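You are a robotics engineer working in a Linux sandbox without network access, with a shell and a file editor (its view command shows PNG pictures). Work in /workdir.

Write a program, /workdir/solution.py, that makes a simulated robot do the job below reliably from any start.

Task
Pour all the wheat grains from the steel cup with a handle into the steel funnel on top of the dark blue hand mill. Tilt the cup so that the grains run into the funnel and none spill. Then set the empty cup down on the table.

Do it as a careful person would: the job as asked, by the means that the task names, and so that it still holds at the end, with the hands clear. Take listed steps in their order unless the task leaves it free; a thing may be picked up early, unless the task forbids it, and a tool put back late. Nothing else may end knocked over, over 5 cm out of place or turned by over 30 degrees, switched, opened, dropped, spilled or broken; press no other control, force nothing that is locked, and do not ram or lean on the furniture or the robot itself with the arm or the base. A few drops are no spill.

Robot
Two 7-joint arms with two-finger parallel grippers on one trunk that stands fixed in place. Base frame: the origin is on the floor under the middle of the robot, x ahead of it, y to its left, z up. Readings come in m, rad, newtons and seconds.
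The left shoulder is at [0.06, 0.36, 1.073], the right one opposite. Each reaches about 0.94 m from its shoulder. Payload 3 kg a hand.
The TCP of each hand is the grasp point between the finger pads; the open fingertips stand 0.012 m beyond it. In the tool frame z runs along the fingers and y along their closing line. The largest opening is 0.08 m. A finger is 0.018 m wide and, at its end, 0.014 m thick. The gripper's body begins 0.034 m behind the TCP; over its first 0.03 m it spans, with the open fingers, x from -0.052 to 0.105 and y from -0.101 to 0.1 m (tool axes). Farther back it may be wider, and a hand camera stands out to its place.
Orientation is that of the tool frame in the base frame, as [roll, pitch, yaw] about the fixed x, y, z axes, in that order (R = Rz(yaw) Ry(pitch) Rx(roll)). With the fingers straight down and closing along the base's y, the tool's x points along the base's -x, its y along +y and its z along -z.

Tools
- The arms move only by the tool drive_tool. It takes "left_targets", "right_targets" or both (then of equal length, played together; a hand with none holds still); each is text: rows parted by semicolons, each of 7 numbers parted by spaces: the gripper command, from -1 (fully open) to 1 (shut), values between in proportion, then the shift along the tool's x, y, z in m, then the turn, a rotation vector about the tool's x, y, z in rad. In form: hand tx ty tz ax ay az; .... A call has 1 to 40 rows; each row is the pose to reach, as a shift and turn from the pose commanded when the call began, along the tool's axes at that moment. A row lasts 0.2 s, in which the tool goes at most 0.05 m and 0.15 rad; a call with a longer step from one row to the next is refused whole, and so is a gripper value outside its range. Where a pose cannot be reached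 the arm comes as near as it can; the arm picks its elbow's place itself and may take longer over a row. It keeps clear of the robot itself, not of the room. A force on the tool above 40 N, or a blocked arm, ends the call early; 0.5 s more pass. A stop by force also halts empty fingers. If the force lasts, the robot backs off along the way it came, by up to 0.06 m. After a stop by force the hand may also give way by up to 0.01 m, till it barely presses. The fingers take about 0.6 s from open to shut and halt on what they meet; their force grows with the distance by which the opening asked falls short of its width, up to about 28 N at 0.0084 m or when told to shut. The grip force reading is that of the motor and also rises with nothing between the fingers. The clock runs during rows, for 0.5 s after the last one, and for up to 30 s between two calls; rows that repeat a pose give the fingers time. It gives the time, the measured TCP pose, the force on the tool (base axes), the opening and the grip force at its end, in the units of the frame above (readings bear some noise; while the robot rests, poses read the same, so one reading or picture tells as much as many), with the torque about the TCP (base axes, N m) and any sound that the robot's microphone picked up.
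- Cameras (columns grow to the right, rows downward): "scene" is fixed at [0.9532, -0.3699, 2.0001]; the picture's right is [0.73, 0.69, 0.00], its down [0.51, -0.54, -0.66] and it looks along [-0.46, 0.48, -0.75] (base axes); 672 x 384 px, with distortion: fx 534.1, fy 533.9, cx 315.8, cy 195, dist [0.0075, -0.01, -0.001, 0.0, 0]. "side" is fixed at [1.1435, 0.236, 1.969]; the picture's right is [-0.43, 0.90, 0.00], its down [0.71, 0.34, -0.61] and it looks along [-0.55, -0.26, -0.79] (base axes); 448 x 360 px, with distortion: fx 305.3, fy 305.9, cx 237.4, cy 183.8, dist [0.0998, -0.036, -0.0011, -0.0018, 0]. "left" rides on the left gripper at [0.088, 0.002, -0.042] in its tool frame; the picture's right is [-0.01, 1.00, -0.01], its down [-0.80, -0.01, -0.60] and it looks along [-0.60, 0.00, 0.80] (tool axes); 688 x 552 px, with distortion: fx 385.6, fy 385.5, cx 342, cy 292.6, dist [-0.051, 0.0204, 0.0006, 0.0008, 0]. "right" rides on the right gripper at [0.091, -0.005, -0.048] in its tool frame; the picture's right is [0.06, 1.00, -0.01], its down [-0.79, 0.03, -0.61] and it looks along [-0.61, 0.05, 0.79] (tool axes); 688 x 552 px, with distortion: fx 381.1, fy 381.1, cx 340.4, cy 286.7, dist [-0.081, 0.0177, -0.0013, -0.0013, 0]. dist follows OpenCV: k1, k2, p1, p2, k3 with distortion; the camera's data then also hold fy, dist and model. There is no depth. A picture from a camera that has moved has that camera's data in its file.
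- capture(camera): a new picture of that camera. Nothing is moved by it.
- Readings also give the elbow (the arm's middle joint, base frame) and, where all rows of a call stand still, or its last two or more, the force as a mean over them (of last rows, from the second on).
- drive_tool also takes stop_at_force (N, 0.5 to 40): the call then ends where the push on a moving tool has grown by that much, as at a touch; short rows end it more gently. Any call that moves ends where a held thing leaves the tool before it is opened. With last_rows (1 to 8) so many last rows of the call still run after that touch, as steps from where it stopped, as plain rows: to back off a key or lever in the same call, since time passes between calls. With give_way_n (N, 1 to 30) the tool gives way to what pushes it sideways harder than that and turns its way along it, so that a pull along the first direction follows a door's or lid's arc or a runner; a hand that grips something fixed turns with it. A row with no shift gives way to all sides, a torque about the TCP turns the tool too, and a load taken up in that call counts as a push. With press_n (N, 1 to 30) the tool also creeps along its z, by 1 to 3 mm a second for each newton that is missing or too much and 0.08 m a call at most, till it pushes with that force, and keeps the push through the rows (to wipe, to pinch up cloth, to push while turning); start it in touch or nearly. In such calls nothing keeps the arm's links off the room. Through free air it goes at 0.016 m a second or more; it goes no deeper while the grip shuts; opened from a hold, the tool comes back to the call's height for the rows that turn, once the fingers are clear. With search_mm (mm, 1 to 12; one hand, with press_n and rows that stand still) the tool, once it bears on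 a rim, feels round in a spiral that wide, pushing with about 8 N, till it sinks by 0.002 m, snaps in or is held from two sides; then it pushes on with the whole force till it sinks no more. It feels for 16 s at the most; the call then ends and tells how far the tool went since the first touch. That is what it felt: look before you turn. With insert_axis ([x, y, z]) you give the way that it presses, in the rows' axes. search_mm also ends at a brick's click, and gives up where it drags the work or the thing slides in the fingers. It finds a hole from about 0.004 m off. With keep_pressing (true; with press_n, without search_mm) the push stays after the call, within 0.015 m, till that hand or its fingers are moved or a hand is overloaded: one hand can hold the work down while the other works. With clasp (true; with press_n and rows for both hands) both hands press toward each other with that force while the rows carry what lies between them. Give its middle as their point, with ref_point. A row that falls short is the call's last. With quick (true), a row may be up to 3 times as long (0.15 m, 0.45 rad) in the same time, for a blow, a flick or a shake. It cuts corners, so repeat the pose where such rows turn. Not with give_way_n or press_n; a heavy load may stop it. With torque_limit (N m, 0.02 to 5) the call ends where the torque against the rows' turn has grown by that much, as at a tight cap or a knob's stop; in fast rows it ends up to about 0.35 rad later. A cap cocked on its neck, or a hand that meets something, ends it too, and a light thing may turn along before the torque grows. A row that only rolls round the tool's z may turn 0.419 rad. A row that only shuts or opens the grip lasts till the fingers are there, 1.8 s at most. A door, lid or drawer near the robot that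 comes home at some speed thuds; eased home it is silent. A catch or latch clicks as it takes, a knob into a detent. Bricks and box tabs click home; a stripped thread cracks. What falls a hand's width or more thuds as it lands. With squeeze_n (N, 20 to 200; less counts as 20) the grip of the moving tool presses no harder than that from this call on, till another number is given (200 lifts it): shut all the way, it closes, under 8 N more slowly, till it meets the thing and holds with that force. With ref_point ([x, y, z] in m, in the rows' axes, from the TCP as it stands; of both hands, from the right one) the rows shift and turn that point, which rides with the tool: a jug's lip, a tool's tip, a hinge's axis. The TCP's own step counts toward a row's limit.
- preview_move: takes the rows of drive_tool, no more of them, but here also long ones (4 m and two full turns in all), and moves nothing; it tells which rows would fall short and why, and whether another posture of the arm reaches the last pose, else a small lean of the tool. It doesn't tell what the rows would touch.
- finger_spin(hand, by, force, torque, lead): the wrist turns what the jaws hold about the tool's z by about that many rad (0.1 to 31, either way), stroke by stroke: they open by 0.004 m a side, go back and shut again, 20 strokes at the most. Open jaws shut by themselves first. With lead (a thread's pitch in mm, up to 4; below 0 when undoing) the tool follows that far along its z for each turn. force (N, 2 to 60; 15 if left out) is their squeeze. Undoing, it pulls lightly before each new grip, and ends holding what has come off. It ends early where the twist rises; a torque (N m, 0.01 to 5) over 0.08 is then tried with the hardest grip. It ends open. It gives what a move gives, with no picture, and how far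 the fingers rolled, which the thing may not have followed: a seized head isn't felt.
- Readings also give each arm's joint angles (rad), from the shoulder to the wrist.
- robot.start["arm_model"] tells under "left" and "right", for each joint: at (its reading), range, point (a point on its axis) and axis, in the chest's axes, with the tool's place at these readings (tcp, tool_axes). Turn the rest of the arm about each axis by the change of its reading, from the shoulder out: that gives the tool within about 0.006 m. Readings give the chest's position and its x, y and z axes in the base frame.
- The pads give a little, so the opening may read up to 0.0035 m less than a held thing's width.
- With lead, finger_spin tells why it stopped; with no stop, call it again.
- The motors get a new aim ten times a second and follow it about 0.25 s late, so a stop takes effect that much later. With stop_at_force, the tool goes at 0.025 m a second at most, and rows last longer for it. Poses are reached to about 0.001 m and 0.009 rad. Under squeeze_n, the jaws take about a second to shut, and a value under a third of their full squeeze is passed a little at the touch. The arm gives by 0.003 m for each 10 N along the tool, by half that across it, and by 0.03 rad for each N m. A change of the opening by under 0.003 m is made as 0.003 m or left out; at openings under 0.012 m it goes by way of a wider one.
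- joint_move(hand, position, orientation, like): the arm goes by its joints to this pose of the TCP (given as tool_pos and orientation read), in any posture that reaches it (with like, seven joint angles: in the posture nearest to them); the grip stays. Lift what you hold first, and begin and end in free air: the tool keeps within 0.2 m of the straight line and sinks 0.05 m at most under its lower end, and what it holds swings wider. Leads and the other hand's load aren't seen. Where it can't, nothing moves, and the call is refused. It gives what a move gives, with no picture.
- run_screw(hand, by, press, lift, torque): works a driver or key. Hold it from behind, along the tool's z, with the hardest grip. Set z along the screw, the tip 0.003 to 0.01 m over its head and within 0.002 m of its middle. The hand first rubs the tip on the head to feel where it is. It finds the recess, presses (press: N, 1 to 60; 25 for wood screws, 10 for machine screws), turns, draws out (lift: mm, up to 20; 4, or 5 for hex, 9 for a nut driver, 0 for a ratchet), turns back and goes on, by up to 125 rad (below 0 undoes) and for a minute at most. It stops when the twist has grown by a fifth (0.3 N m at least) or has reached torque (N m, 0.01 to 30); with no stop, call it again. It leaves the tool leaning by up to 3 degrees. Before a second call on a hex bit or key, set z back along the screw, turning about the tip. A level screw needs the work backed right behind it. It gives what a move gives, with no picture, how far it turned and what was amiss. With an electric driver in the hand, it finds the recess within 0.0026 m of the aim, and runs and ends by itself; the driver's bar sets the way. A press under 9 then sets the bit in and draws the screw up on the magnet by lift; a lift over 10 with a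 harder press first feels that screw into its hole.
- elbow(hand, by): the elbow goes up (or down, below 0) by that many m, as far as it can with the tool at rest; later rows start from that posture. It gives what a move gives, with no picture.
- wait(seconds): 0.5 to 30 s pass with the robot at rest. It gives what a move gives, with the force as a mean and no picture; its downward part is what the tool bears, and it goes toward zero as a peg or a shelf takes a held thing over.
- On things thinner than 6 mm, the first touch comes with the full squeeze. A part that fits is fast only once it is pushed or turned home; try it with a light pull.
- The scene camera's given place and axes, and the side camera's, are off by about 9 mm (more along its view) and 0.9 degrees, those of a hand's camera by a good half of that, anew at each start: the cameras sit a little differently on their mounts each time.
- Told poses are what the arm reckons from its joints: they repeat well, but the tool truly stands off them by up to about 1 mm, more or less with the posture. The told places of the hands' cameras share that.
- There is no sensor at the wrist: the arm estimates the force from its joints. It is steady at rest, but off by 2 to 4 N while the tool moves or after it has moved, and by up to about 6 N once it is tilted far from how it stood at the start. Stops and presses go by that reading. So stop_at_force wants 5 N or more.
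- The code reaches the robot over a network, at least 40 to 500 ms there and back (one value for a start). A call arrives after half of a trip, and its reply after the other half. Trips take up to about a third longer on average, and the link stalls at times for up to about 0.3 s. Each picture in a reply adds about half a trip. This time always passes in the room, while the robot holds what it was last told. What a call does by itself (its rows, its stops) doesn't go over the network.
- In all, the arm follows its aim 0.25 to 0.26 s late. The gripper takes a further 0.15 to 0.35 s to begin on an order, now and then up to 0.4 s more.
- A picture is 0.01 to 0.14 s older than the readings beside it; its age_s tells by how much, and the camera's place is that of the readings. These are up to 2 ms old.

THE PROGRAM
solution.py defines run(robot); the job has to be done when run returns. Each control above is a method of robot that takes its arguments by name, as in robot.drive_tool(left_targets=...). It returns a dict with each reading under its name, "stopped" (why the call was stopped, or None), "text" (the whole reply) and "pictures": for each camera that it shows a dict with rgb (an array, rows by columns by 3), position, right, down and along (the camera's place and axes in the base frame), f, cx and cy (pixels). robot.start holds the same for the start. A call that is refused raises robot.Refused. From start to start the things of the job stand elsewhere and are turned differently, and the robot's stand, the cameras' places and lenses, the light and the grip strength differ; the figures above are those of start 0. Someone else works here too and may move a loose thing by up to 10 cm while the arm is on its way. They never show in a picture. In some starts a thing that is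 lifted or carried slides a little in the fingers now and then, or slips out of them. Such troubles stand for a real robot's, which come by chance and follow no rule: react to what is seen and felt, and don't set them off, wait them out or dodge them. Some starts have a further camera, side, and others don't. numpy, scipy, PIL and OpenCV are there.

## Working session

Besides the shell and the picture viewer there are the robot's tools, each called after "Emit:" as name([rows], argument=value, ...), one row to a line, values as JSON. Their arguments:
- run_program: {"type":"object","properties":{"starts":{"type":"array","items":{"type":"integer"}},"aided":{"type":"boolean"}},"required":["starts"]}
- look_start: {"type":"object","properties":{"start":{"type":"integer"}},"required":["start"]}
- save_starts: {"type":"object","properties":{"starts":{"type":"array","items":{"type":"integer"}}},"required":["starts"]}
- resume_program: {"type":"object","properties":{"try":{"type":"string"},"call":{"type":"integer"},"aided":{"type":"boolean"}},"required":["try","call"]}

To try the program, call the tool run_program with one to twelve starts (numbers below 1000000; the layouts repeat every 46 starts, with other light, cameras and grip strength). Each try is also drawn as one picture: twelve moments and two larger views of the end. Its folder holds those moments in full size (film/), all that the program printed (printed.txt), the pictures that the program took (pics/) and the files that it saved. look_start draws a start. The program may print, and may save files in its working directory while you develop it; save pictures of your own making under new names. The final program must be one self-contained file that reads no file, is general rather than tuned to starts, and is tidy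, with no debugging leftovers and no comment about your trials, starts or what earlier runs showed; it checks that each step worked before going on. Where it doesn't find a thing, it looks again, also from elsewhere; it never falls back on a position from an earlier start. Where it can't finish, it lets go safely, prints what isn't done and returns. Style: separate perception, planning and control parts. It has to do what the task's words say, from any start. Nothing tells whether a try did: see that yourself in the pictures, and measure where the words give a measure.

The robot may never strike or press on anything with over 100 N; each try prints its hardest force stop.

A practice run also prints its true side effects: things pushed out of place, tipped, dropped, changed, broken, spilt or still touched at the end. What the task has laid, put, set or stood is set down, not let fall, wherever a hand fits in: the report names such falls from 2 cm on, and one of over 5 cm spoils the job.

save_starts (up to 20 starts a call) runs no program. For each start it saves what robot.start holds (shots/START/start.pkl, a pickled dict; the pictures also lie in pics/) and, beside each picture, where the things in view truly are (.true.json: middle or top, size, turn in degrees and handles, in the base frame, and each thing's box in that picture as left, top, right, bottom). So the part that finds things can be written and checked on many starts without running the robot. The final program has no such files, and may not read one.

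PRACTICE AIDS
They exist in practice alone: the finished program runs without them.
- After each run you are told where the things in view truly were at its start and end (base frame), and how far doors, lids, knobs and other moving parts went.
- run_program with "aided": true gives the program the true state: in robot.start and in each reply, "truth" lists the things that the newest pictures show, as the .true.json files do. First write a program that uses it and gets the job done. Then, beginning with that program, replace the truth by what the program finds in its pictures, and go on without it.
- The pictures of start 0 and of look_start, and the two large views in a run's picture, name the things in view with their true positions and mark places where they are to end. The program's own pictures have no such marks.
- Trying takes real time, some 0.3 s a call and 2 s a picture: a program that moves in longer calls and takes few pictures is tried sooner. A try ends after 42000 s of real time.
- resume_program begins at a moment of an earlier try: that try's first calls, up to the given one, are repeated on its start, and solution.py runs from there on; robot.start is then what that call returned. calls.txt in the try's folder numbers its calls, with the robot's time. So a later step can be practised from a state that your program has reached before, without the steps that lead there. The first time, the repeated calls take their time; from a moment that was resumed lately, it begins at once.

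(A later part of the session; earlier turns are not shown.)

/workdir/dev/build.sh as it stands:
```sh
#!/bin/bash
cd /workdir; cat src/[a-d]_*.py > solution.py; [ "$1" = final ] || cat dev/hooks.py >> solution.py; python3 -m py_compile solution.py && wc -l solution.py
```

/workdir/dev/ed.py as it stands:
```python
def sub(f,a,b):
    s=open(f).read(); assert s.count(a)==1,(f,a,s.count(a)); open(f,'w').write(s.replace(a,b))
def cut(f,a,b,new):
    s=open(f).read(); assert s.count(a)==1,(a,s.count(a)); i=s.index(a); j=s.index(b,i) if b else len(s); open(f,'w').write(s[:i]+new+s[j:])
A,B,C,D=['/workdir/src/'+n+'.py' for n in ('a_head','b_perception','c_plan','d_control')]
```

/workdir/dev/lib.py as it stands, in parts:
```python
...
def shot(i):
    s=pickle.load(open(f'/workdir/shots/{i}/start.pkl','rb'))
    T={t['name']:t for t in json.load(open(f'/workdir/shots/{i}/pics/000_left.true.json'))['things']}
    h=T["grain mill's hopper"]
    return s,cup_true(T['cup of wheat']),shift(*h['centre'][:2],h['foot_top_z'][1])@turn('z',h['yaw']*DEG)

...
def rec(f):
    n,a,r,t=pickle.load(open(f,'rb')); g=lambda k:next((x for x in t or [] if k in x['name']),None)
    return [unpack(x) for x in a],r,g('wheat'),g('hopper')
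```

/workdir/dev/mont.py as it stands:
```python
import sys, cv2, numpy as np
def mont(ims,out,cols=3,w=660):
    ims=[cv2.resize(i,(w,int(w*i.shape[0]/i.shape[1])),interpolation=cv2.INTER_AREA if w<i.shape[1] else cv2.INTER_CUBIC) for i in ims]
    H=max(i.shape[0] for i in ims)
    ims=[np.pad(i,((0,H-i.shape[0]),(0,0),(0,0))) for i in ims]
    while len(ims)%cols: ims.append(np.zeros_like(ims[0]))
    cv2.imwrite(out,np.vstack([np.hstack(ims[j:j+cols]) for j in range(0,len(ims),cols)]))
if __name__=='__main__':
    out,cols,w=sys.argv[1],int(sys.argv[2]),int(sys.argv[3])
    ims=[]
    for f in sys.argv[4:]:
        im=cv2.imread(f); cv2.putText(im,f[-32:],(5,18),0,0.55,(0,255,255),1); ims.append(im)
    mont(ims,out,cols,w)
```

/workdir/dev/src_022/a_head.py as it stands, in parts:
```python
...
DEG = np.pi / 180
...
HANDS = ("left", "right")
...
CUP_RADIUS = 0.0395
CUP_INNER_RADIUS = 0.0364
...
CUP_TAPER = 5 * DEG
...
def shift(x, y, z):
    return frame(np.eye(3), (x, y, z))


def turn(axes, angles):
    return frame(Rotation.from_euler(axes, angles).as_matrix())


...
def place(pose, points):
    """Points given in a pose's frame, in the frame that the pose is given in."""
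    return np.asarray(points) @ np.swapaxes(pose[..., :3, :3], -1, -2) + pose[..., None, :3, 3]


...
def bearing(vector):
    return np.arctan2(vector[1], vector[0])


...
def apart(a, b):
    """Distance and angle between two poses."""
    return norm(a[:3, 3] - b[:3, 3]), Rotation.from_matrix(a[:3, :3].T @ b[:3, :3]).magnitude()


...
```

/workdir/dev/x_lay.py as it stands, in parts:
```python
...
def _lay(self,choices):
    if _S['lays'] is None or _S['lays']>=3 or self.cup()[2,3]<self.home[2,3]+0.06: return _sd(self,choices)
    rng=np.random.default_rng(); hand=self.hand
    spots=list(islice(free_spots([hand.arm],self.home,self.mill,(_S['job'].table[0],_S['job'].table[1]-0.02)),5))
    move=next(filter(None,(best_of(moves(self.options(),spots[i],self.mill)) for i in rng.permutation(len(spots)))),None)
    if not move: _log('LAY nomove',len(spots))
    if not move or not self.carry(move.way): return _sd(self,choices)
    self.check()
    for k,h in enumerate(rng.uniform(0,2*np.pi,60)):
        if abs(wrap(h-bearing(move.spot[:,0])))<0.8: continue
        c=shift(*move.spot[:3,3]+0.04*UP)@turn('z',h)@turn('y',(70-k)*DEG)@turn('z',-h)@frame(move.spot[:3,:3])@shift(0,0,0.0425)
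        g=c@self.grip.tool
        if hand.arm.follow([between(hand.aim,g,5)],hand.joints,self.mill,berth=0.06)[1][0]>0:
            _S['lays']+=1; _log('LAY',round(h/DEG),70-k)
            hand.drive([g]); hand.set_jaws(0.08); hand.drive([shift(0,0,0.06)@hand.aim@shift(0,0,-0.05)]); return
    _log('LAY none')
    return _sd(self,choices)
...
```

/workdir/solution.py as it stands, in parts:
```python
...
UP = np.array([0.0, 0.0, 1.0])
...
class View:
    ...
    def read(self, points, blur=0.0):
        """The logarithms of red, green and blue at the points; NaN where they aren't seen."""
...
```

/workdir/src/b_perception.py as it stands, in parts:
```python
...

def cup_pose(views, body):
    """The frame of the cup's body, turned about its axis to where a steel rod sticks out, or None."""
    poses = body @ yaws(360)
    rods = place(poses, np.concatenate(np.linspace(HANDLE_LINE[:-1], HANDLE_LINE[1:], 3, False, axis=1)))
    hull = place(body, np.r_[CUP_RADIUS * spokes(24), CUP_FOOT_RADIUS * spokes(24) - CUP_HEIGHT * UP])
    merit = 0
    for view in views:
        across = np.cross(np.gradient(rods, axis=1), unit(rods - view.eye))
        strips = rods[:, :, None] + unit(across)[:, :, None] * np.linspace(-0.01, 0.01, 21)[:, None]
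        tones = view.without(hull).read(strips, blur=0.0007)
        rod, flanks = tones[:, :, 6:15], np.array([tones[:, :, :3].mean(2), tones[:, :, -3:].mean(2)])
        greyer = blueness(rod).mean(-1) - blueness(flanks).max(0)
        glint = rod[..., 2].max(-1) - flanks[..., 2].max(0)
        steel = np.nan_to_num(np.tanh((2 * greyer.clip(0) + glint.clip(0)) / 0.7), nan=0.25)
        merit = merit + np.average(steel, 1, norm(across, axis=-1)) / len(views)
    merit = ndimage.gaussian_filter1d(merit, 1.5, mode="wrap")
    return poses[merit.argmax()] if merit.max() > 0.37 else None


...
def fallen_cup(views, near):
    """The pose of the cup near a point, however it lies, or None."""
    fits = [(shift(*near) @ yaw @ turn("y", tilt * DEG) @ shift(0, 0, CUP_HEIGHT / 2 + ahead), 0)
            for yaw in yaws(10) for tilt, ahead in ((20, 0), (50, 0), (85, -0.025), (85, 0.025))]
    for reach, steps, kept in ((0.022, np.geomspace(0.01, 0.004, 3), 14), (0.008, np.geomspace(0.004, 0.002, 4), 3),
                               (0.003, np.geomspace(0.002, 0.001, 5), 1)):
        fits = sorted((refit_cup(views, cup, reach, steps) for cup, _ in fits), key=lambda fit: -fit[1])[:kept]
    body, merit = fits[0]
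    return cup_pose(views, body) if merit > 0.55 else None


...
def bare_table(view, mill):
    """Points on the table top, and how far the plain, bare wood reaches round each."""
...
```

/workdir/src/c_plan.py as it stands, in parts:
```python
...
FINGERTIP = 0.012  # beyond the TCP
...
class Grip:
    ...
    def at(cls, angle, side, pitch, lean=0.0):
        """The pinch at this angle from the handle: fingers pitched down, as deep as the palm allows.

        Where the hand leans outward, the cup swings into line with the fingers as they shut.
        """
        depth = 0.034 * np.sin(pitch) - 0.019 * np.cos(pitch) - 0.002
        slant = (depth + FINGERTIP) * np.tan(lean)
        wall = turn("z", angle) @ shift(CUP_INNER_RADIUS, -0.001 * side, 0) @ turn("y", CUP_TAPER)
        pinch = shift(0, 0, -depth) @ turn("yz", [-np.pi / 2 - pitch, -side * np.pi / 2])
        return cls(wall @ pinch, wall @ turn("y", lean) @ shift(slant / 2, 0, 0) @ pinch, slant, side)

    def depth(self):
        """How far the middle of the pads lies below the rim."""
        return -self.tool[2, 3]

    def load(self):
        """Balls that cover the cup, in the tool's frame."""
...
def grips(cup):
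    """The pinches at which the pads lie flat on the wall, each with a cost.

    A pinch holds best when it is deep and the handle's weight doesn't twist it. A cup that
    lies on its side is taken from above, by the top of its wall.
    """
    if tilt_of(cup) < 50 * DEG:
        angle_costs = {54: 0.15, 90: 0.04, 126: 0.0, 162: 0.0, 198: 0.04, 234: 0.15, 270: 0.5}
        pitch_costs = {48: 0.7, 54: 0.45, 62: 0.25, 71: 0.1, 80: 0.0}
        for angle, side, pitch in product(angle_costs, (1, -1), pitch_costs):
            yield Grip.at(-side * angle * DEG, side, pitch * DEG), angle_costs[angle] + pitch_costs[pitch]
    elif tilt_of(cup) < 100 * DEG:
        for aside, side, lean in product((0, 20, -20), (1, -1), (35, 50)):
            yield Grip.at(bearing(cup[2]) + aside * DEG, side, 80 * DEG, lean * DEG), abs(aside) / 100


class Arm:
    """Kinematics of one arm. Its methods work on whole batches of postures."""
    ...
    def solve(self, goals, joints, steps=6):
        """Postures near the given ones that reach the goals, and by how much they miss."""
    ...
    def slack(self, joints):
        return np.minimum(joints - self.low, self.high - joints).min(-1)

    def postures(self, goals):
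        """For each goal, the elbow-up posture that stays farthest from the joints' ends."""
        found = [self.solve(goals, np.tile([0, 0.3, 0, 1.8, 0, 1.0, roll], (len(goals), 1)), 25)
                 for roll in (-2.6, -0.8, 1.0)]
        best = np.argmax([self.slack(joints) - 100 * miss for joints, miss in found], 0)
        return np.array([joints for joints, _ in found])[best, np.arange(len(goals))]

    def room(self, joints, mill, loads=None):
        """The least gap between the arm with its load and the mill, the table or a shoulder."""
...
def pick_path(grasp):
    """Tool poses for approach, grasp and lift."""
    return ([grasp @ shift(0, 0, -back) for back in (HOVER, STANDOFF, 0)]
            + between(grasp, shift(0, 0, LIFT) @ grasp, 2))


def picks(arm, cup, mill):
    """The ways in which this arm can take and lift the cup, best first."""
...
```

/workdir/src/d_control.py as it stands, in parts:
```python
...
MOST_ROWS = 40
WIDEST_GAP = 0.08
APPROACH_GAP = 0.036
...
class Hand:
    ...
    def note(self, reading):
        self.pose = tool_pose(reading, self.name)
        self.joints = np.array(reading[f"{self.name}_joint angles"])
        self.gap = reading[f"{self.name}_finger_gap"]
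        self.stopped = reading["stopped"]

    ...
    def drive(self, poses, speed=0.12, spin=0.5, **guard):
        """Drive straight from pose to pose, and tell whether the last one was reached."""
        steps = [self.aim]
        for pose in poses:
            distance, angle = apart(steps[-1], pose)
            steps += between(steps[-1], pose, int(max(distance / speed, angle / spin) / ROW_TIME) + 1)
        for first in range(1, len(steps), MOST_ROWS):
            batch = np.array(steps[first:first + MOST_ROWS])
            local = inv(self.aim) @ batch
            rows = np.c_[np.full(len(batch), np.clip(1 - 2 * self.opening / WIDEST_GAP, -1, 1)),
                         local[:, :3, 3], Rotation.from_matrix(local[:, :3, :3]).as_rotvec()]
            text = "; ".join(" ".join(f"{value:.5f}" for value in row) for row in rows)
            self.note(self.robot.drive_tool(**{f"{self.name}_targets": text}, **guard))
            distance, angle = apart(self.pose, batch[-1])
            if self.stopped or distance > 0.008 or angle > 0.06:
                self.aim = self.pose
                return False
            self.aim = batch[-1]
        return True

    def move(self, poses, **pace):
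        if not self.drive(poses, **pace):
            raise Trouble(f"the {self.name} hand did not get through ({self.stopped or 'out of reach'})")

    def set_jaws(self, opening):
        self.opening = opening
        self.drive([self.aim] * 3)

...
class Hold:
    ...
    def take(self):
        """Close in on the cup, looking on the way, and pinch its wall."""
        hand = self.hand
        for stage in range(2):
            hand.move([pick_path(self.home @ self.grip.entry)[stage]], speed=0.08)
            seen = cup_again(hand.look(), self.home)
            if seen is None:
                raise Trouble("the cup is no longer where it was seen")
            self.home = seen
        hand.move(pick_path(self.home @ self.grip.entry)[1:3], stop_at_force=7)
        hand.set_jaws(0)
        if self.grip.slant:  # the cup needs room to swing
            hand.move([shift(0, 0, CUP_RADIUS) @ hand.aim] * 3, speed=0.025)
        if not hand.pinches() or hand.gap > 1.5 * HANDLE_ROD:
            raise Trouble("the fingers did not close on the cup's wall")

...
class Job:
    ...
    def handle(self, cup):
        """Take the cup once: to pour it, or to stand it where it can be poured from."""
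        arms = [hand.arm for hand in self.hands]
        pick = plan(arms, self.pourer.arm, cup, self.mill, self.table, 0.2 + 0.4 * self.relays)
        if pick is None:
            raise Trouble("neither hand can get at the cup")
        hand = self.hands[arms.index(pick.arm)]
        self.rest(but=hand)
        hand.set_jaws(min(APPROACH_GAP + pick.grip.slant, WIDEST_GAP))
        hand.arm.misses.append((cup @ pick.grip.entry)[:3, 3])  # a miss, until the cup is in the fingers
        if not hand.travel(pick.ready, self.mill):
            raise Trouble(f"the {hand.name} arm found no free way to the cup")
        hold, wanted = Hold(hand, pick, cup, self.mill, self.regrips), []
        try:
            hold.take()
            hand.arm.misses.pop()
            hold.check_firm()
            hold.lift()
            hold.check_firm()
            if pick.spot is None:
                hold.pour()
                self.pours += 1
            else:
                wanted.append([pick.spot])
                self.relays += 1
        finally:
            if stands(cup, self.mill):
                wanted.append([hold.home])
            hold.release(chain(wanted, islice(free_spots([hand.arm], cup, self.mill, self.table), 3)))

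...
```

View /workdir/viz/m.png

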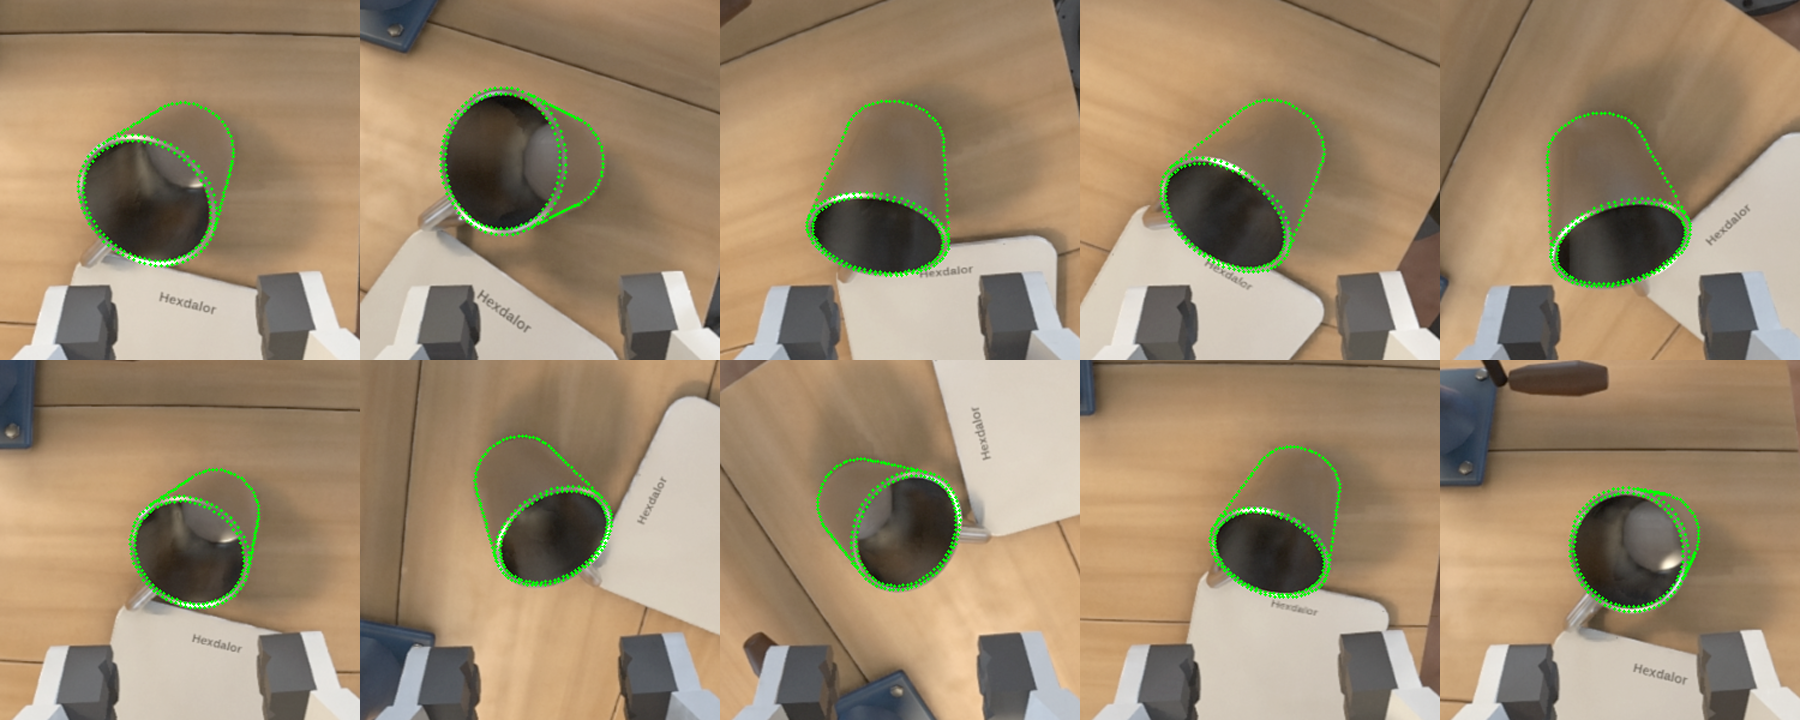

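```bash
cd /workdir && cat > /tmp/e.py <<'EOF'
from ed import *
sub(B,"def cup_pose(views, body):","def cup_pose(views, body, least=0.37):")
sub(B,"merit.max() > 0.37 else","merit.max() > least else")
sub(B,"    return cup_pose(views, body) if merit > 0.55 else None","    return cup_pose(views, body, 1 - merit) if merit > 0.55 else None")
cut(C,"        Where the hand leans outward","    def depth(self)",'''        Where the hand leans outward, the cup swings about the outer fingertip and into line
        with the fingers as they shut.
        """
        depth = 0.034 * np.sin(pitch) - 0.019 * np.cos(pitch) - 0.002
        reach = depth + FINGERTIP
        slant, rise = reach * np.sin(lean), reach * (1 - np.cos(lean))
        wall = turn("z", angle) @ shift(CUP_INNER_RADIUS, -0.001 * side, 0) @ turn("y", CUP_TAPER)
        pinch = shift(0, 0, -depth) @ turn("yz", [-np.pi / 2 - pitch, -side * np.pi / 2])
        return cls(wall @ pinch, wall @ turn("y", lean) @ shift(slant / 2, 0, rise) @ pinch, slant, side)

''')
sub(C,"(1, -1), (35, 50)):","(1, -1), (62,)):")
cut(D,"        for first in range(1, len(steps), MOST_ROWS):","    def move(",'''        for first in range(1, len(steps), MOST_ROWS):
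            self.send(steps[first:first + MOST_ROWS], **guard)
            distance, angle = apart(self.pose, self.aim)
            if self.stopped or distance > 0.008 or angle > 0.06:
                self.aim = self.pose
                return False
        return True

    def send(self, steps, **guard):
        local = inv(self.aim) @ steps
        rows = np.c_[np.full(len(steps), np.clip(1 - 2 * self.opening / WIDEST_GAP, -1, 1)),
                     local[:, :3, 3], Rotation.from_matrix(local[:, :3, :3]).as_rotvec()]
        text = "; ".join(" ".join(f"{value:.5f}" for value in row) for row in rows)
        self.note(self.robot.drive_tool(**{f"{self.name}_targets": text}, **guard))
        self.aim = self.pose if self.stopped else steps[-1]

''')
sub(D,"        self.drive([self.aim] * 3)","        self.send([self.aim] * 3)")
sub(D,"hand.move([shift(0, 0, CUP_RADIUS) @ hand.aim] * 3, speed=0.025)","hand.move([shift(0, 0, 0.03) @ hand.aim] * 3, speed=0.025)")
sub(D,"min(APPROACH_GAP + pick.grip.slant, WIDEST_GAP)","APPROACH_GAP + pick.grip.slant")
EOF
dev/py /tmp/e.py; cat > dev/t_fall2.py <<'EOF'
from lib import *
import lib
_cp=lib.cup_pose
def cp(views,body,least):
    lo=[t for t in np.arange(0.2,0.8,0.04) if _cp(views,body,t) is not None]
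    print('body %.2f handle %.2f'%(1-least,max(lo,default=0)),end=' '); return _cp(views,body,least)
lib.cup_pose=cp
F=sorted(glob.glob('runs/02[2-9]*/rec/*fallen*')+glob.glob('runs/019*/rec/*fallen*')); F=[f for f in F if 'start125' not in f and '024_start51' not in f]
for f in F[int(sys.argv[1])::2]:
    a,r,c,h=rec(f); print(f[5:30],end=' '); r=fallen_cup(*a)
    print('near' if c and norm(a[1]-c['centre'])<0.1 else 'far', c and c['tilt'], None if r is None else (c and (place(r,[[0.0235,0,-0.0425]])[0]-c['centre']).round(3)))
EOF
export OMP_NUM_THREADS=1 OPENBLAS_NUM_THREADS=1; (timeout 560 dev/py -u dev/t_fall2.py 0 > /tmp/a.txt & timeout 560 dev/py -u dev/t_fall2.py 1 > /tmp/b.txt; wait); sort /tmp/a.txt /tmp/b.txt
```

```text
019_start46/rec/055_falle body 0.68 handle 0.80 near 85 [ 0.001 -0.003  0.002]
019_start46/rec/065_falle body 0.70 handle 0.76 near 85 [ 0.001 -0.     0.001]
019_start49/rec/040_falle body 0.65 handle 0.80 near 85 [0.002 0.002 0.001]
019_start51/rec/037_falle body 0.77 handle 0.80 near 85 [ 0.001 -0.002  0.001]
019_start55/rec/045_falle far None None
019_start55/rec/046_falle far None None
019_start55/rec/053_falle far 85 None
019_start55/rec/054_falle far None None
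019_start55/rec/055_falle far None None
019_start56/rec/041_falle body 0.79 handle 0.40 near 30 [-0.001  0.003  0.001]
019_start57/rec/025_falle body 0.71 handle 0.80 near 85 [-0.     0.     0.001]
019_start59/rec/055_falle far None None
019_start59/rec/059_falle far 85 None
019_start59/rec/060_falle far None None
019_start61/rec/037_falle body 0.60 handle 0.80 near 85 [0.002 0.002 0.   ]
019_start61/rec/042_falle body 0.61 handle 0.80 near 85 [0.002 0.002 0.001]
019_start61/rec/047_falle body 0.59 handle 0.80 near 85 [0.003 0.003 0.   ]
019_start61/rec/052_falle body 0.60 handle 0.80 near 85 [0.003 0.003 0.   ]
019_start61/rec/057_falle body 0.61 handle 0.80 near 85 [0.003 0.002 0.001]
019_start61/rec/062_falle body 0.60 handle 0.80 near 85 [0.002 0.002 0.002]
019_start61/rec/067_falle body 0.60 handle 0.80 near 85 [0.003 0.002 0.001]
019_start61/rec/072_falle body 0.61 handle 0.80 near 85 [0.002 0.002 0.002]
019_start61/rec/077_falle body 0.62 handle 0.80 near 85 [0.002 0.002 0.001]
019_start61/rec/082_falle body 0.61 handle 0.80 near 85 [0.002 0.002 0.001]
019_start61/rec/087_falle body 0.61 handle 0.80 near 85 [0.002 0.002 0.002]
019_start61/rec/092_falle body 0.60 handle 0.80 near 85 [0.002 0.002 0.001]
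019_start64/rec/040_falle body 0.78 handle 0.80 near 67 [-0.001 -0.001  0.001]
019_start64/rec/047_falle body 0.77 handle 0.80 near 85 [-0.001  0.     0.   ]
019_start69/rec/036_falle near 180 None
019_start69/rec/043_falle near 180 None
022_start120/rec/038_fall 
022_start120/rec/048_fall 
```

```bash
cd /workdir && python3 - <<'EOF'
s=open('dev/x_lay.py').read()
s=s.replace("<0.8: continue","<1.3: continue").replace("(70-k)","(88-k/2)").replace(",70-k)",",88-k/2)").replace("+0.04*UP","+0.02*UP").replace("_S['lays']>=3","_S['lays']>=4")
open('dev/x_lay.py','w').write(s)
EOF
dev/build.sh; cat dev/x_lay.py >> solution.py; cat > dev/dig2.py <<'EOF'
import sys,glob,re
for d in sorted(glob.glob(f'/workdir/runs/{sys.argv[1]}_start*')):
    print('==',d[-12:]); on=False; last=None
    for l in open(d+'/log.txt'):
        on|=' LAY ' in l or 'left the tool' in l
        if not on: continue
        if ' LAY ' in l: print('\n ',l[6:].strip(),end='')
        elif 'fallen_cup' in l and l.split()[3:8]!=last: print('\n     fallen',' '.join(l.split()[2:3]+l.split()[4:]),end='')
        elif 'PLAN' in l: print(' |',l[12:].strip()[:28],end='')
        elif 'gap 0.00' in l or 'gap 0.01' in l or 'gap 0.02' in l or 'gap 0.0 ' in l:
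            g=float(re.search(r'gap (\S+)',l).group(1))*1000; F=re.search(r'F \[(.*?)\]',l).group(1).split()
            if g!=last or abs(float(F[2]))>6: print(' g%.1f/F%s'%(g,F[2]),end='')
            last=g
        elif 'cup_in_hand' in l:
            m=re.search(r'tilt (\S+) true (\S+).*pos \[(.*)\]',l); print(' NONE#'+l.split()[2] if not m else ' d%d(%.0f/%s)'%(-float(m.group(3).split()[2]),float(m.group(1)),m.group(2)),end='')
        if "'stopped'" in l and 'as much as was asked' not in l: print(' STOP',l.split("'stopped':")[1][:90],end='')
    print()
EOF
```

```text
1297 solution.py
```

Emit:
run_program(starts=[51,52,54,56,57,64], aided=true)

```text
start 51: the program ran to its end; ended at 840 s after 323 calls; force stops 0; side effects: wheat cup tipped; picture: runs/025_start51/film.png
truly, at the start (base frame, m): cup of wheat middle [0.704, 0.084, 0.904], turned -44.0 degrees; grain mill's hopper middle [0.735, -0.133, 1.179], turned 1.0 degrees
truly, at the end (base frame, m): cup of wheat middle [0.788, 0.187, 0.889], turned -102.0 degrees; grain mill's hopper middle [0.735, -0.133, 1.179], turned 1.0 degrees
truly, parts that move: grain mill crank turns from 0 (shut) to 360 (open) degrees: 0 at the start, 0 to 0 on the way, 0 at the end; burr screw turns from 0 (shut) to 90 (open) degrees: 0 at the start, 0 to 0 on the way, 0 at the end; grain mill crank grip turns from 0 (shut) to 360 (open) degrees: 0 at the start, 0 to 0 on the way, 0 at the end; kitchen scale tare button slides from 0 (shut) to 2 (open) mm: -0 at the start, -0 to -0 on the way, -0 at the end
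Looking again, because neither hand can get at the cup.
Looking again, because neither hand can get at the cup.
Looking again, because neither hand can get at the cup.
Looking again, because neither hand can get at the cup.
Looking again, because neither hand can get at the cup.
Looking again, because neither hand can get at the cup.
Looking again, because neither hand can get at the cup.
Looking again, because neither hand can get at the cup.
Looking again, because neither hand can get at the cup.
Looking again, because neither hand can get at the cup.
Looking again, because neither hand can get at the cup.
Looking again, because neither hand can get at the cup.
Not done: the cup was not seen standing empty on the table. The cup has been poured.

start 52: the program ran to its end; ended at 172 s after 78 calls; force stops 0; side effects: none; picture: runs/025_start52/film.png
truly, at the start (base frame, m): cup of wheat middle [0.863, 0.299, 0.899], turned -62.0 degrees; grain mill's hopper middle [0.717, -0.139, 1.174], turned 5.0 degrees
truly, at the end (base frame, m): cup of wheat middle [0.453, 0.395, 0.897], turned 19.0 degrees; grain mill's hopper middle [0.717, -0.139, 1.174], turned 5.0 degrees; kitchen scale middle [0.489, 0.153, 0.865], turned 172.0 degrees; kitchen scale tare button middle [0.446, 0.245, 0.875], slid to -0.0 (shut 0.0, open 0.002); grain mill crank middle [0.631, -0.146, 1.024], turned to 0.0 degrees (shut 0.0, open 360.0); grain mill crank grip middle [0.578, -0.151, 0.926], turned to 0.0 degrees (shut 0.0, open 360.0); burr screw middle [0.829, -0.13, 1.066], turned to 0.0 degrees (shut 0.0, open 90.0)
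truly, parts that move: grain mill crank turns from 0 (shut) to 360 (open) degrees: 0 at the start, 0 to 0 on the way, 0 at the end; burr screw turns from 0 (shut) to 90 (open) degrees: 0 at the start, 0 to 0 on the way, 0 at the end; kitchen scale tare button slides from 0 (shut) to 2 (open) mm: -0 at the start, -0 to -0 on the way, -0 at the end; grain mill crank grip turns from 0 (shut) to 360 (open) degrees: 0 at the start, 0 to 0 on the way, 0 at the end
Not done: the right arm found no free way to its rest. The cup has been poured.
The hands are not back at rest: the right arm found no free way to its rest.

start 54: the program ran to its end; ended at 239 s after 118 calls; force stops 0; side effects: none; picture: runs/025_start54/film.png
truly, at the start (base frame, m): cup of wheat middle [0.675, 0.248, 0.899], turned 76.0 degrees; grain mill's hopper middle [0.667, -0.213, 1.174], turned 5.0 degrees
truly, at the end (base frame, m): cup of wheat middle [0.432, 0.176, 0.899], turned -68.0 degrees; grain mill's hopper middle [0.667, -0.213, 1.174], turned 5.0 degrees
truly, parts that move: burr screw turns from 0 (shut) to 90 (open) degrees: 0 at the start, 0 to 0 on the way, 0 at the end; grain mill crank turns from 0 (shut) to 360 (open) degrees: 0 at the start, 0 to 0 on the way, 0 at the end; kitchen scale tare button slides from 0 (shut) to 2 (open) mm: -0 at the start, -0 to -0 on the way, -0 at the end; grain mill crank grip turns from 0 (shut) to 360 (open) degrees: 0 at the start, 0 to 0 on the way, 0 at the end
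While setting the cup down: the cup has slipped out of the fingers.
The wheat is in the funnel and the empty cup stands on the table.

start 56: the program ran to its end; ended at 217 s after 121 calls; force stops 0; side effects: none; picture: runs/025_start56/film.png
truly, at the start (base frame, m): cup of wheat middle [0.819, -0.043, 0.901], turned -175.0 degrees; grain mill's hopper middle [0.691, -0.177, 1.176], turned -6.0 degrees
truly, at the end (base frame, m): cup of wheat middle [0.474, -0.183, 0.901], turned -18.0 degrees; grain mill's hopper middle [0.691, -0.177, 1.176], turned -6.0 degrees
truly, parts that move: grain mill crank turns from 0 (shut) to 360 (open) degrees: 0 at the start, -0.4 to 0 on the way, -0.4 at the end; burr screw turns from 0 (shut) to 90 (open) degrees: 0 at the start, 0 to 0 on the way, 0 at the end; grain mill crank grip turns from 0 (shut) to 360 (open) degrees: 0 at the start, 0 to 2.3 on the way, 2.3 at the end; kitchen scale tare button slides from 0 (shut) to 2 (open) mm: -0 at the start, -0 to -0 on the way, -0 at the end; table left south drawer slides from 0 (shut) to 288 (open) mm: 0 at the start, 0 to 0 on the way, 0 at the end
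Looking again, because the cup is not seen where the fingers should hold it.
The wheat is in the funnel and the empty cup stands on the table.

start 57: the program ran to its end; ended at 100 s after 46 calls; force stops 0; side effects: none; picture: runs/025_start57/film.png
truly, at the start (base frame, m): cup of wheat middle [0.372, 0.157, 0.902], turned -156.0 degrees; grain mill's hopper middle [0.661, -0.249, 1.177], turned 4.0 degrees
truly, at the end (base frame, m): cup of wheat middle [0.65, 0.064, 0.902], turned -80.0 degrees; grain mill's hopper middle [0.661, -0.249, 1.177], turned 4.0 degrees; kitchen scale tare button middle [0.373, 0.069, 0.878], slid to -0.0 (shut 0.0, open 0.002); kitchen scale middle [0.399, -0.03, 0.868], turned 162.0 degrees
truly, parts that move: grain mill crank turns from 0 (shut) to 360 (open) degrees: 0 at the start, 0 to 0 on the way, 0 at the end; burr screw turns from 0 (shut) to 90 (open) degrees: 0 at the start, 0 to 0 on the way, 0 at the end; kitchen scale tare button slides from 0 (shut) to 2 (open) mm: -0 at the start, -0 to -0 on the way, -0 at the end; grain mill crank grip turns from 0 (shut) to 360 (open) degrees: 0 at the start, 0 to 0 on the way, 0 at the end
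Not done: the right arm found no free way to its rest. The cup has been poured.
The hands are not back at rest: the right arm found no free way to its rest.

start 64: the program ran to its end; ended at 946 s after 376 calls; force stops 0; side effects: wheat cup tipped; picture: runs/025_start64/film.png
truly, at the start (base frame, m): cup of wheat middle [0.728, 0.267, 0.894], turned 126.0 degrees; grain mill's hopper middle [0.693, -0.184, 1.169], turned -2.0 degrees
truly, at the end (base frame, m): cup of wheat middle [0.722, 0.02, 0.879], turned 87.0 degrees; grain mill's hopper middle [0.693, -0.184, 1.169], turned -2.0 degrees
truly, parts that move: grain mill crank turns from 0 (shut) to 360 (open) degrees: 0 at the start, 0 to 0 on the way, 0 at the end; burr screw turns from 0 (shut) to 90 (open) degrees: 0 at the start, 0 to 0 on the way, 0 at the end; kitchen scale tare button slides from 0 (shut) to 2 (open) mm: -0 at the start, -0 to -0 on the way, -0 at the end; grain mill crank grip turns from 0 (shut) to 360 (open) degrees: 0 at the start, 0 to 0 on the way, 0 at the end; table right north drawer slides from 0 (shut) to 288 (open) mm: 0 at the start, 0 to 0 on the way, 0 at the end
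Looking again, because neither hand can get at the cup.
Looking again, because neither hand can get at the cup.
Looking again, because neither hand can get at the cup.
Looking again, because neither hand can get at the cup.
Looking again, because neither hand can get at the cup.
Looking again, because neither hand can get at the cup.
Looking again, because neither hand can get at the cup.
Looking again, because neither hand can get at the cup.
Looking again, because neither hand can get at the cup.
Looking again, because neither hand can get at the cup.
Looking again, because neither hand can get at the cup.
Looking again, because neither hand can get at the cup.
Not done: the cup was not seen standing empty on the table. The cup has been poured.
```

```bash
cd /workdir && python3 dev/dig2.py 025 | cut -c1-260
```

```text
== /025_start51

  LAY 217 59.0 g2.6/F-4.
     fallen 38 tilt 85.7 true 85 err [ 0. -0. 1.] | None
     fallen 43 tilt 86.2 true 85 err [-0. -0. 1.] | None
     fallen 48 tilt 86.4 true 85 err [-0. -0. 1.] | None
     fallen 53 tilt 86.7 true 85 err [-0. -0. 2.] | None
     fallen 58 tilt 85.6 true 85 err [-0. -0. 1.] | None
     fallen 63 tilt 85.9 true 85 err [-0. -0. 1.] | None
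     fallen 68 tilt 85.6 true 85 err [ 0. -0. 1.] | None
     fallen 73 tilt 86.7 true 85 err [-0. -0. 1.] | None
     fallen 78 tilt 86.8 true 85 err [-0. -0. 1.] | None
     fallen 83 tilt 85.4 true 85 err [ 0. -0. 1.] | None
     fallen 88 tilt 85.7 true 85 err [-0. -0. 1.] | None
     fallen 93 tilt 85.1 true 85 err [ 0. -0. 1.] | None
== /025_start52

  LAY 292 72.5 g2.9/F-3.
== /025_start54
 g0.0/F1. STOP  'stopped in row 20 (right hand): the held thing left the tool; the commanded pose is now 
     fallen 37 tilt 72.4 true 71 err [ 1. -1. -0.] | right ease 1.00 cost 0.03 si g2.9/F1. d26(12/12) d24(14/12) d22(2/2)
  LAY none d22(2/2) d23(1/1) d23(1/2) d24(0/2)
== /025_start56

  LAY 172 78.5 g0.0/F2. STOP  'stopped in row 5 (right hand): the held thing left the tool; the commanded pose is now t
== /025_start57

  LAY 152 71.0 g2.7/F-2.
== /025_start64

  LAY 174 81.0 g2.9/F2.
     fallen 41 tilt 87.3 true 85 err [-1. 0. 1.] | None
     fallen 46 tilt 87.2 true 85 err [-1. 0. 1.] | None
     fallen 51 tilt 85.8 true 85 err [ 0. 0. -0.] | None
     fallen 56 tilt 86.3 true 85 err [ 0. 0. -0.] | None
     fallen 61 tilt 87.8 true 85 err [-1. 0. 1.] | None
     fallen 69 tilt 87.7 true 85 err [-1. 0. 1.] | None
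     fallen 74 tilt 86.1 true 85 err [0. 0. 0.] | None
     fallen 79 tilt 86.5 true 85 err [-0. 0. 1.] | None
     fallen 84 tilt 86.7 true 85 err [ 0. 0. -0.] | None
     fallen 95 tilt 86.6 true 85 err [0. 0. 0.] | None
     fallen 100 tilt 88.5 true 85 err [-1. 0. 1.] | None
     fallen 105 tilt 86.2 true 85 err [0. 0. 0.] | None
```

```bash
cd /workdir; for s in 52 57; do echo "== $s"; n=$(grep -n "LAY" runs/025_start$s/log.txt | head -1 | cut -d: -f1); sed -n "$n,\$p" runs/025_start$s/log.txt | cut -c1-260 | head -14; done
```

```text
== 52
 159.0 LAY 292 72.5
 162.9 drive r [0.432 0.353 0.949] q [0.49 0.96 0.63 1.42 1.44 0.81 0.36]  room 0.024 gap 0.0029 F [-1.  1. -3.] 
 164.9 drive r [0.433 0.353 0.948] q [0.48 0.97 0.63 1.42 1.44 0.81 0.35]  room 0.022 gap 0.0799 F [ 0.  1. -2.] 
 166.3 drive r [0.451 0.307 1.014] q [0.36 0.78 0.65 1.58 1.44 0.87 0.4 ]  room 0.083 gap 0.0799 F [-0.  2. -1.] 
 168.1 drive r [0.451 0.307 1.014] q [0.36 0.78 0.65 1.58 1.44 0.87 0.4 ]  room 0.082 gap 0.036 F [-0.  2. -1.] 
 170.1 drive r [0.471 0.261 1.019] q [0.26 0.71 0.65 1.68 1.44 0.94 0.39]  room 0.088 gap 0.036 F [-0.  2. -2.] 
 171.9 drive r [0.524 0.133 1.036] q [0.04 0.56 0.6  1.83 1.37 1.18 0.4 ]  room -0.023 gap 0.036 F [-0.  1. -3.] 
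== 57
  86.5 LAY 152 71.0
  90.7 drive r [0.62  0.088 0.958] q [ 0.96  0.73 -0.03  1.6  -1.53  1.39 -1.12]  room 0.036 gap 0.0027 F [ 1.  1. -2.] 
  92.6 drive r [0.619 0.089 0.957] q [ 0.96  0.74 -0.03  1.6  -1.52  1.39 -1.12]  room 0.035 gap 0.08 F [ 2.  0. -0.] 
  94.1 drive r [0.577 0.113 1.024] q [ 1.02  0.61  0.    1.63 -1.47  1.47 -1.2 ]  room 0.093 gap 0.0798 F [ 2.  2. -1.] 
  95.7 drive r [0.577 0.113 1.024] q [ 1.02  0.61  0.    1.63 -1.47  1.47 -1.2 ]  room 0.093 gap 0.0355 F [ 2.  2. -1.] 
  97.8 drive r [0.533 0.138 1.031] q [ 1.08  0.61  0.04  1.63 -1.44  1.55 -1.2 ]  room 0.096 gap 0.0355 F [ 2.  1. -2.] 
  99.7 drive r [0.414 0.208 1.051] q [ 1.25  0.66  0.12  1.5  -1.34  1.78 -1.23]  room -0.038 gap 0.0355 F [ 2.  2. -1.] 
```

```bash
cd /workdir && cat > dev/t_resc2.py <<'EOF'
from lib import *
np.set_printoptions(precision=2,suppress=True,linewidth=200)
def case(run):
    f=next(f for f in sorted(glob.glob(f'/workdir/runs/{run}/rec/*fallen_cup*')) if pickle.load(open(f,'rb'))[2] is not None); cup=pickle.load(open(f,'rb'))[2]
    g=[x for x in sorted(glob.glob(f'/workdir/runs/{run}/rec/*bare*')) if x<f][-1]; a=rec(g)[0]
    return cup,a[1],bare_table(*a)
s=shot(0)[0]; arms=[Arm(s,n) for n in HANDS]
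if __name__=='__main__':
  for run in sys.argv[1:]:
    cup,mill,table=case(run); print(run,cup[:3,3],'mouth',round(bearing(cup[:3,2])/DEG),'mill',mill[:3,3])
    for arm in arms:
        for g,c in grips(cup):
            P=np.array(pick_path(cup@g.entry)); q=arm.postures(P); _,miss=arm.solve(P,q,0)
            print('  ',arm.name,g.side,c,'miss',miss*10,'slack',arm.slack(q),'room',arm.room(q,mill))
        print('  picks',len(picks(arm,cup,mill)))
EOF
export OMP_NUM_THREADS=1 OPENBLAS_NUM_THREADS=1; dev/py dev/t_resc2.py 025_start51 025_start64 022_start125 022_start120
```

```text
025_start51 [0.83 0.2  0.9 ] mouth -13 mill [ 0.73 -0.13  1.22]
   left 1 0.0 miss [4.34 3.08 1.77 2.14 2.64] slack [0. 0. 0. 0. 0.] room [-0.05 -0.11 -0.07 -0.05 -0.04]
   left -1 0.0 miss [6.22 2.97 1.68 2.04 2.55] slack [0. 0. 0. 0. 0.] room [-0.19 -0.1  -0.06 -0.04 -0.03]
   left 1 0.2 miss [4.21 2.91 1.68 2.04 2.55] slack [0. 0. 0. 0. 0.] room [-0.07 -0.06 -0.06 -0.04 -0.03]
   left -1 0.2 miss [5.35 3.26 1.93 2.22 2.63] slack [0. 0. 0. 0. 0.] room [-0.17 -0.1  -0.07 -0.04 -0.02]
   left 1 0.2 miss [4.66 3.48 2.23 2.5  2.92] slack [0. 0. 0. 0. 0.] room [-0.04 -0.02 -0.09 -0.06 -0.04]
   left -1 0.2 miss [6.67 3.08 1.78 2.15 2.65] slack [0. 0. 0. 0. 0.] room [-0.2  -0.1  -0.07 -0.05 -0.04]
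  picks 0
   right 1 0.0 miss [6.76 6.29 6.21 5.99 6.01] slack [0. 0. 0. 0. 0.] room [-0.05 -0.19 -0.2  -0.15 -0.15]
   right -1 0.0 miss [7.12 5.59 5.1  5.29 5.59] slack [0. 0. 0. 0. 0.] room [-0.11 -0.2  -0.24 -0.2  -0.16]
   right 1 0.2 miss [7.48 6.27 5.34 5.74 6.49] slack [0. 0. 0. 0. 0.] room [-0.23 -0.22 -0.24 -0.21 -0.19]
   right -1 0.2 miss [4.04 3.68 3.68 3.8  4.  ] slack [0. 0. 0. 0. 0.] room [-0.03 -0.09 -0.17 -0.13 -0.1 ]
   right 1 0.2 miss [9.79 6.85 6.19 5.92 7.04] slack [0. 0. 0. 0. 0.] room [ 0.12 -0.02 -0.11 -0.12 -0.24]
   right -1 0.2 miss [6.04 7.64 7.32 7.34 7.28] slack [0. 0. 0. 0. 0.] room [ 0.15 -0.11 -0.19 -0.19 -0.16]
  picks 0
025_start64 [ 0.76 -0.    0.89] mouth -2 mill [ 0.69 -0.19  1.21]
   left 1 0.0 miss [3.81 2.13 1.16 1.4  1.78] slack [0. 0. 0. 0. 0.] room [-0.03 -0.03 -0.02  0.01  0.03]
   left -1 0.0 miss [4.98 3.92 2.46 2.78 3.29] slack [0. 0. 0. 0. 0.] room [-0.05 -0.14 -0.12 -0.09 -0.08]
   left 1 0.2 miss [5.92 3.49 2.41 2.65 3.02] slack [0. 0. 0. 0. 0.] room [-0.12 -0.13 -0.11 -0.08 -0.06]
   left -1 0.2 miss [6.23 4.5  4.53 5.43 4.37] slack [0. 0. 0. 0. 0.] room [-0.06 -0.11 -0.19 -0.21 -0.12]
   left 1 0.2 miss [2.74 0.91 0.   0.   0.57] slack [0.   0.   0.2  0.07 0.  ] room [0.08 0.05 0.07 0.07 0.06]
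   left -1 0.2 miss [4.73 2.09 1.09 1.34 1.72] slack [0. 0. 0. 0. 0.] room [-0.09 -0.03 -0.02  0.02  0.04]
  picks 0
   right 1 0.0 miss [5.05 3.83 2.39 2.71 3.21] slack [0. 0. 0. 0. 0.] room [-0.06 -0.14 -0.11 -0.09 -0.07]
   right -1 0.0 miss [3.58 1.79 0.88 1.17 1.52] slack [0. 0. 0. 0. 0.] room [-0.01 -0.08 -0.08 -0.07 -0.05]
   right 1 0.2 miss [4.15 1.77 0.76 1.09 1.49] slack [0. 0. 0. 0. 0.] room [-0.07 -0.08 -0.08 -0.06 -0.04]
   right -1 0.2 miss [2.07 0.03 0.   0.   0.  ] slack [0.   0.   0.36 0.31 0.15] room [-0.1  -0.1  -0.1  -0.09 -0.09]
   right 1 0.2 miss [6.96 4.42 4.8  5.5  4.04] slack [0. 0. 0. 0. 0.] room [-0.05 -0.06 -0.2  -0.21 -0.07]
   right -1 0.2 miss [6.23 3.49 2.34 2.61 3.01] slack [0. 0. 0. 0. 0.] room [-0.12 -0.13 -0.11 -0.08 -0.06]
  picks 0
022_start125 [ 0.59 -0.17  0.9 ] mouth -56 mill [ 0.75 -0.07  1.22]
   left 1 0.0 miss [3.99 2.24 0.79 1.17 1.65] slack [0. 0. 0. 0. 0.] room [-0.   -0.06 -0.05 -0.04 -0.02]
   left -1 0.0 miss [4.52 1.48 0.   0.45 1.06] slack [0.   0.   0.11 0.   0.  ] room [-0.09 -0.03  0.01  0.   -0.01]
   left 1 0.2 miss [3.4  1.47 0.   0.39 1.02] slack [0.   0.   0.13 0.   0.  ] room [0.01 0.   0.04 0.03 0.02]
   left -1 0.2 miss [3.89 1.2  0.   0.   0.56] slack [0.   0.   0.25 0.11 0.  ] room [-0.05  0.02  0.04  0.04  0.03]
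   left 1 0.2 miss [4.59 3.39 1.7  2.02 2.49] slack [0. 0. 0. 0. 0.] room [-0.03 -0.11 -0.08 -0.07 -0.06]
   left -1 0.2 miss [5.38 2.25 0.83 1.2  1.67] slack [0. 0. 0. 0. 0.] room [-0.03 -0.06 -0.06 -0.04 -0.03]
  picks 0
   right 1 0.0 miss [0. 0. 0. 0. 0.] slack [0.94 1.24 1.1  1.15 1.22] room [0.02 0.03 0.03 0.03 0.04]
   right -1 0.0 miss [0.27 0.28 0.   0.15 0.11] slack [0.   0.   0.09 0.   0.  ] room [0.08 0.04 0.01 0.02 0.02]
   right 1 0.2 miss [0. 0. 0. 0. 0.] slack [1.   0.85 0.81 0.84 0.89] room [0.12 0.08 0.04 0.06 0.07]
   right -1 0.2 miss [0.  0.  0.  0.  0.1] slack [0.18 0.15 0.26 0.09 0.  ] room [0.15 0.08 0.04 0.04 0.06]
   right 1 0.2 miss [1.78 0.   0.   0.   0.  ] slack [0.   0.76 1.06 1.   0.92] room [-0.09 -0.06 -0.01 -0.03 -0.03]
   right -1 0.2 miss [0. 0. 0. 0. 0.] slack [0.32 0.32 0.35 0.32 0.3 ] room [ 0.02  0.01  0.    0.   -0.01]
  picks 3
022_start120 [ 0.38 -0.09  0.89] mouth -134 mill [ 0.73 -0.1   1.21]
   left 1 0.0 miss [0. 0. 0. 0. 0.] slack [1.03 1.18 1.06 1.1  1.16] room [0.14 0.14 0.08 0.13 0.17]
   left -1 0.0 miss [0. 0. 0. 0. 0.] slack [0.91 0.8  0.8  0.81 0.85] room [0.12 0.14 0.08 0.13 0.17]
   left 1 0.2 miss [0. 0. 0. 0. 0.] slack [0.91 0.79 0.78 0.79 0.83] room [0.12 0.14 0.08 0.13 0.18]
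   left -1 0.2 miss [0. 0. 0. 0. 0.] slack [0.48 0.54 0.65 0.62 0.62] room [0.13 0.13 0.07 0.12 0.18]
   left 1 0.2 miss [1.06 0.   0.   0.   0.  ] slack [0.   0.84 1.11 1.07 0.99] room [0.13 0.12 0.07 0.12 0.14]
   left -1 0.2 miss [0. 0. 0. 0. 0.] slack [0.9  0.93 0.97 0.9  0.84] room [0.14 0.13 0.08 0.11 0.14]
  picks 5
   right 1 0.0 miss [0. 0. 0. 0. 0.] slack [0.32 0.26 0.31 0.32 0.36] room [0.14 0.14 0.08 0.13 0.17]
   right -1 0.0 miss [0. 0. 0. 0. 0.] slack [0.23 0.18 0.24 0.24 0.3 ] room [0.12 0.14 0.08 0.13 0.17]
   right 1 0.2 miss [0. 0. 0. 0. 0.] slack [0.26 0.2  0.22 0.25 0.31] room [0.12 0.14 0.08 0.13 0.18]
   right -1 0.2 miss [0. 0. 0. 0. 0.] slack [0.26 0.24 0.35 0.31 0.32] room [0.13 0.13 0.07 0.12 0.18]
   right 1 0.2 miss [0. 0. 0. 0. 0.] slack [0.46 0.37 0.4  0.4  0.43] room [0.16 0.12 0.07 0.12 0.14]
   right -1 0.2 miss [0. 0. 0. 0. 0.] slack [0.31 0.25 0.31 0.31 0.35] room [0.14 0.13 0.08 0.11 0.14]
  picks 6
```

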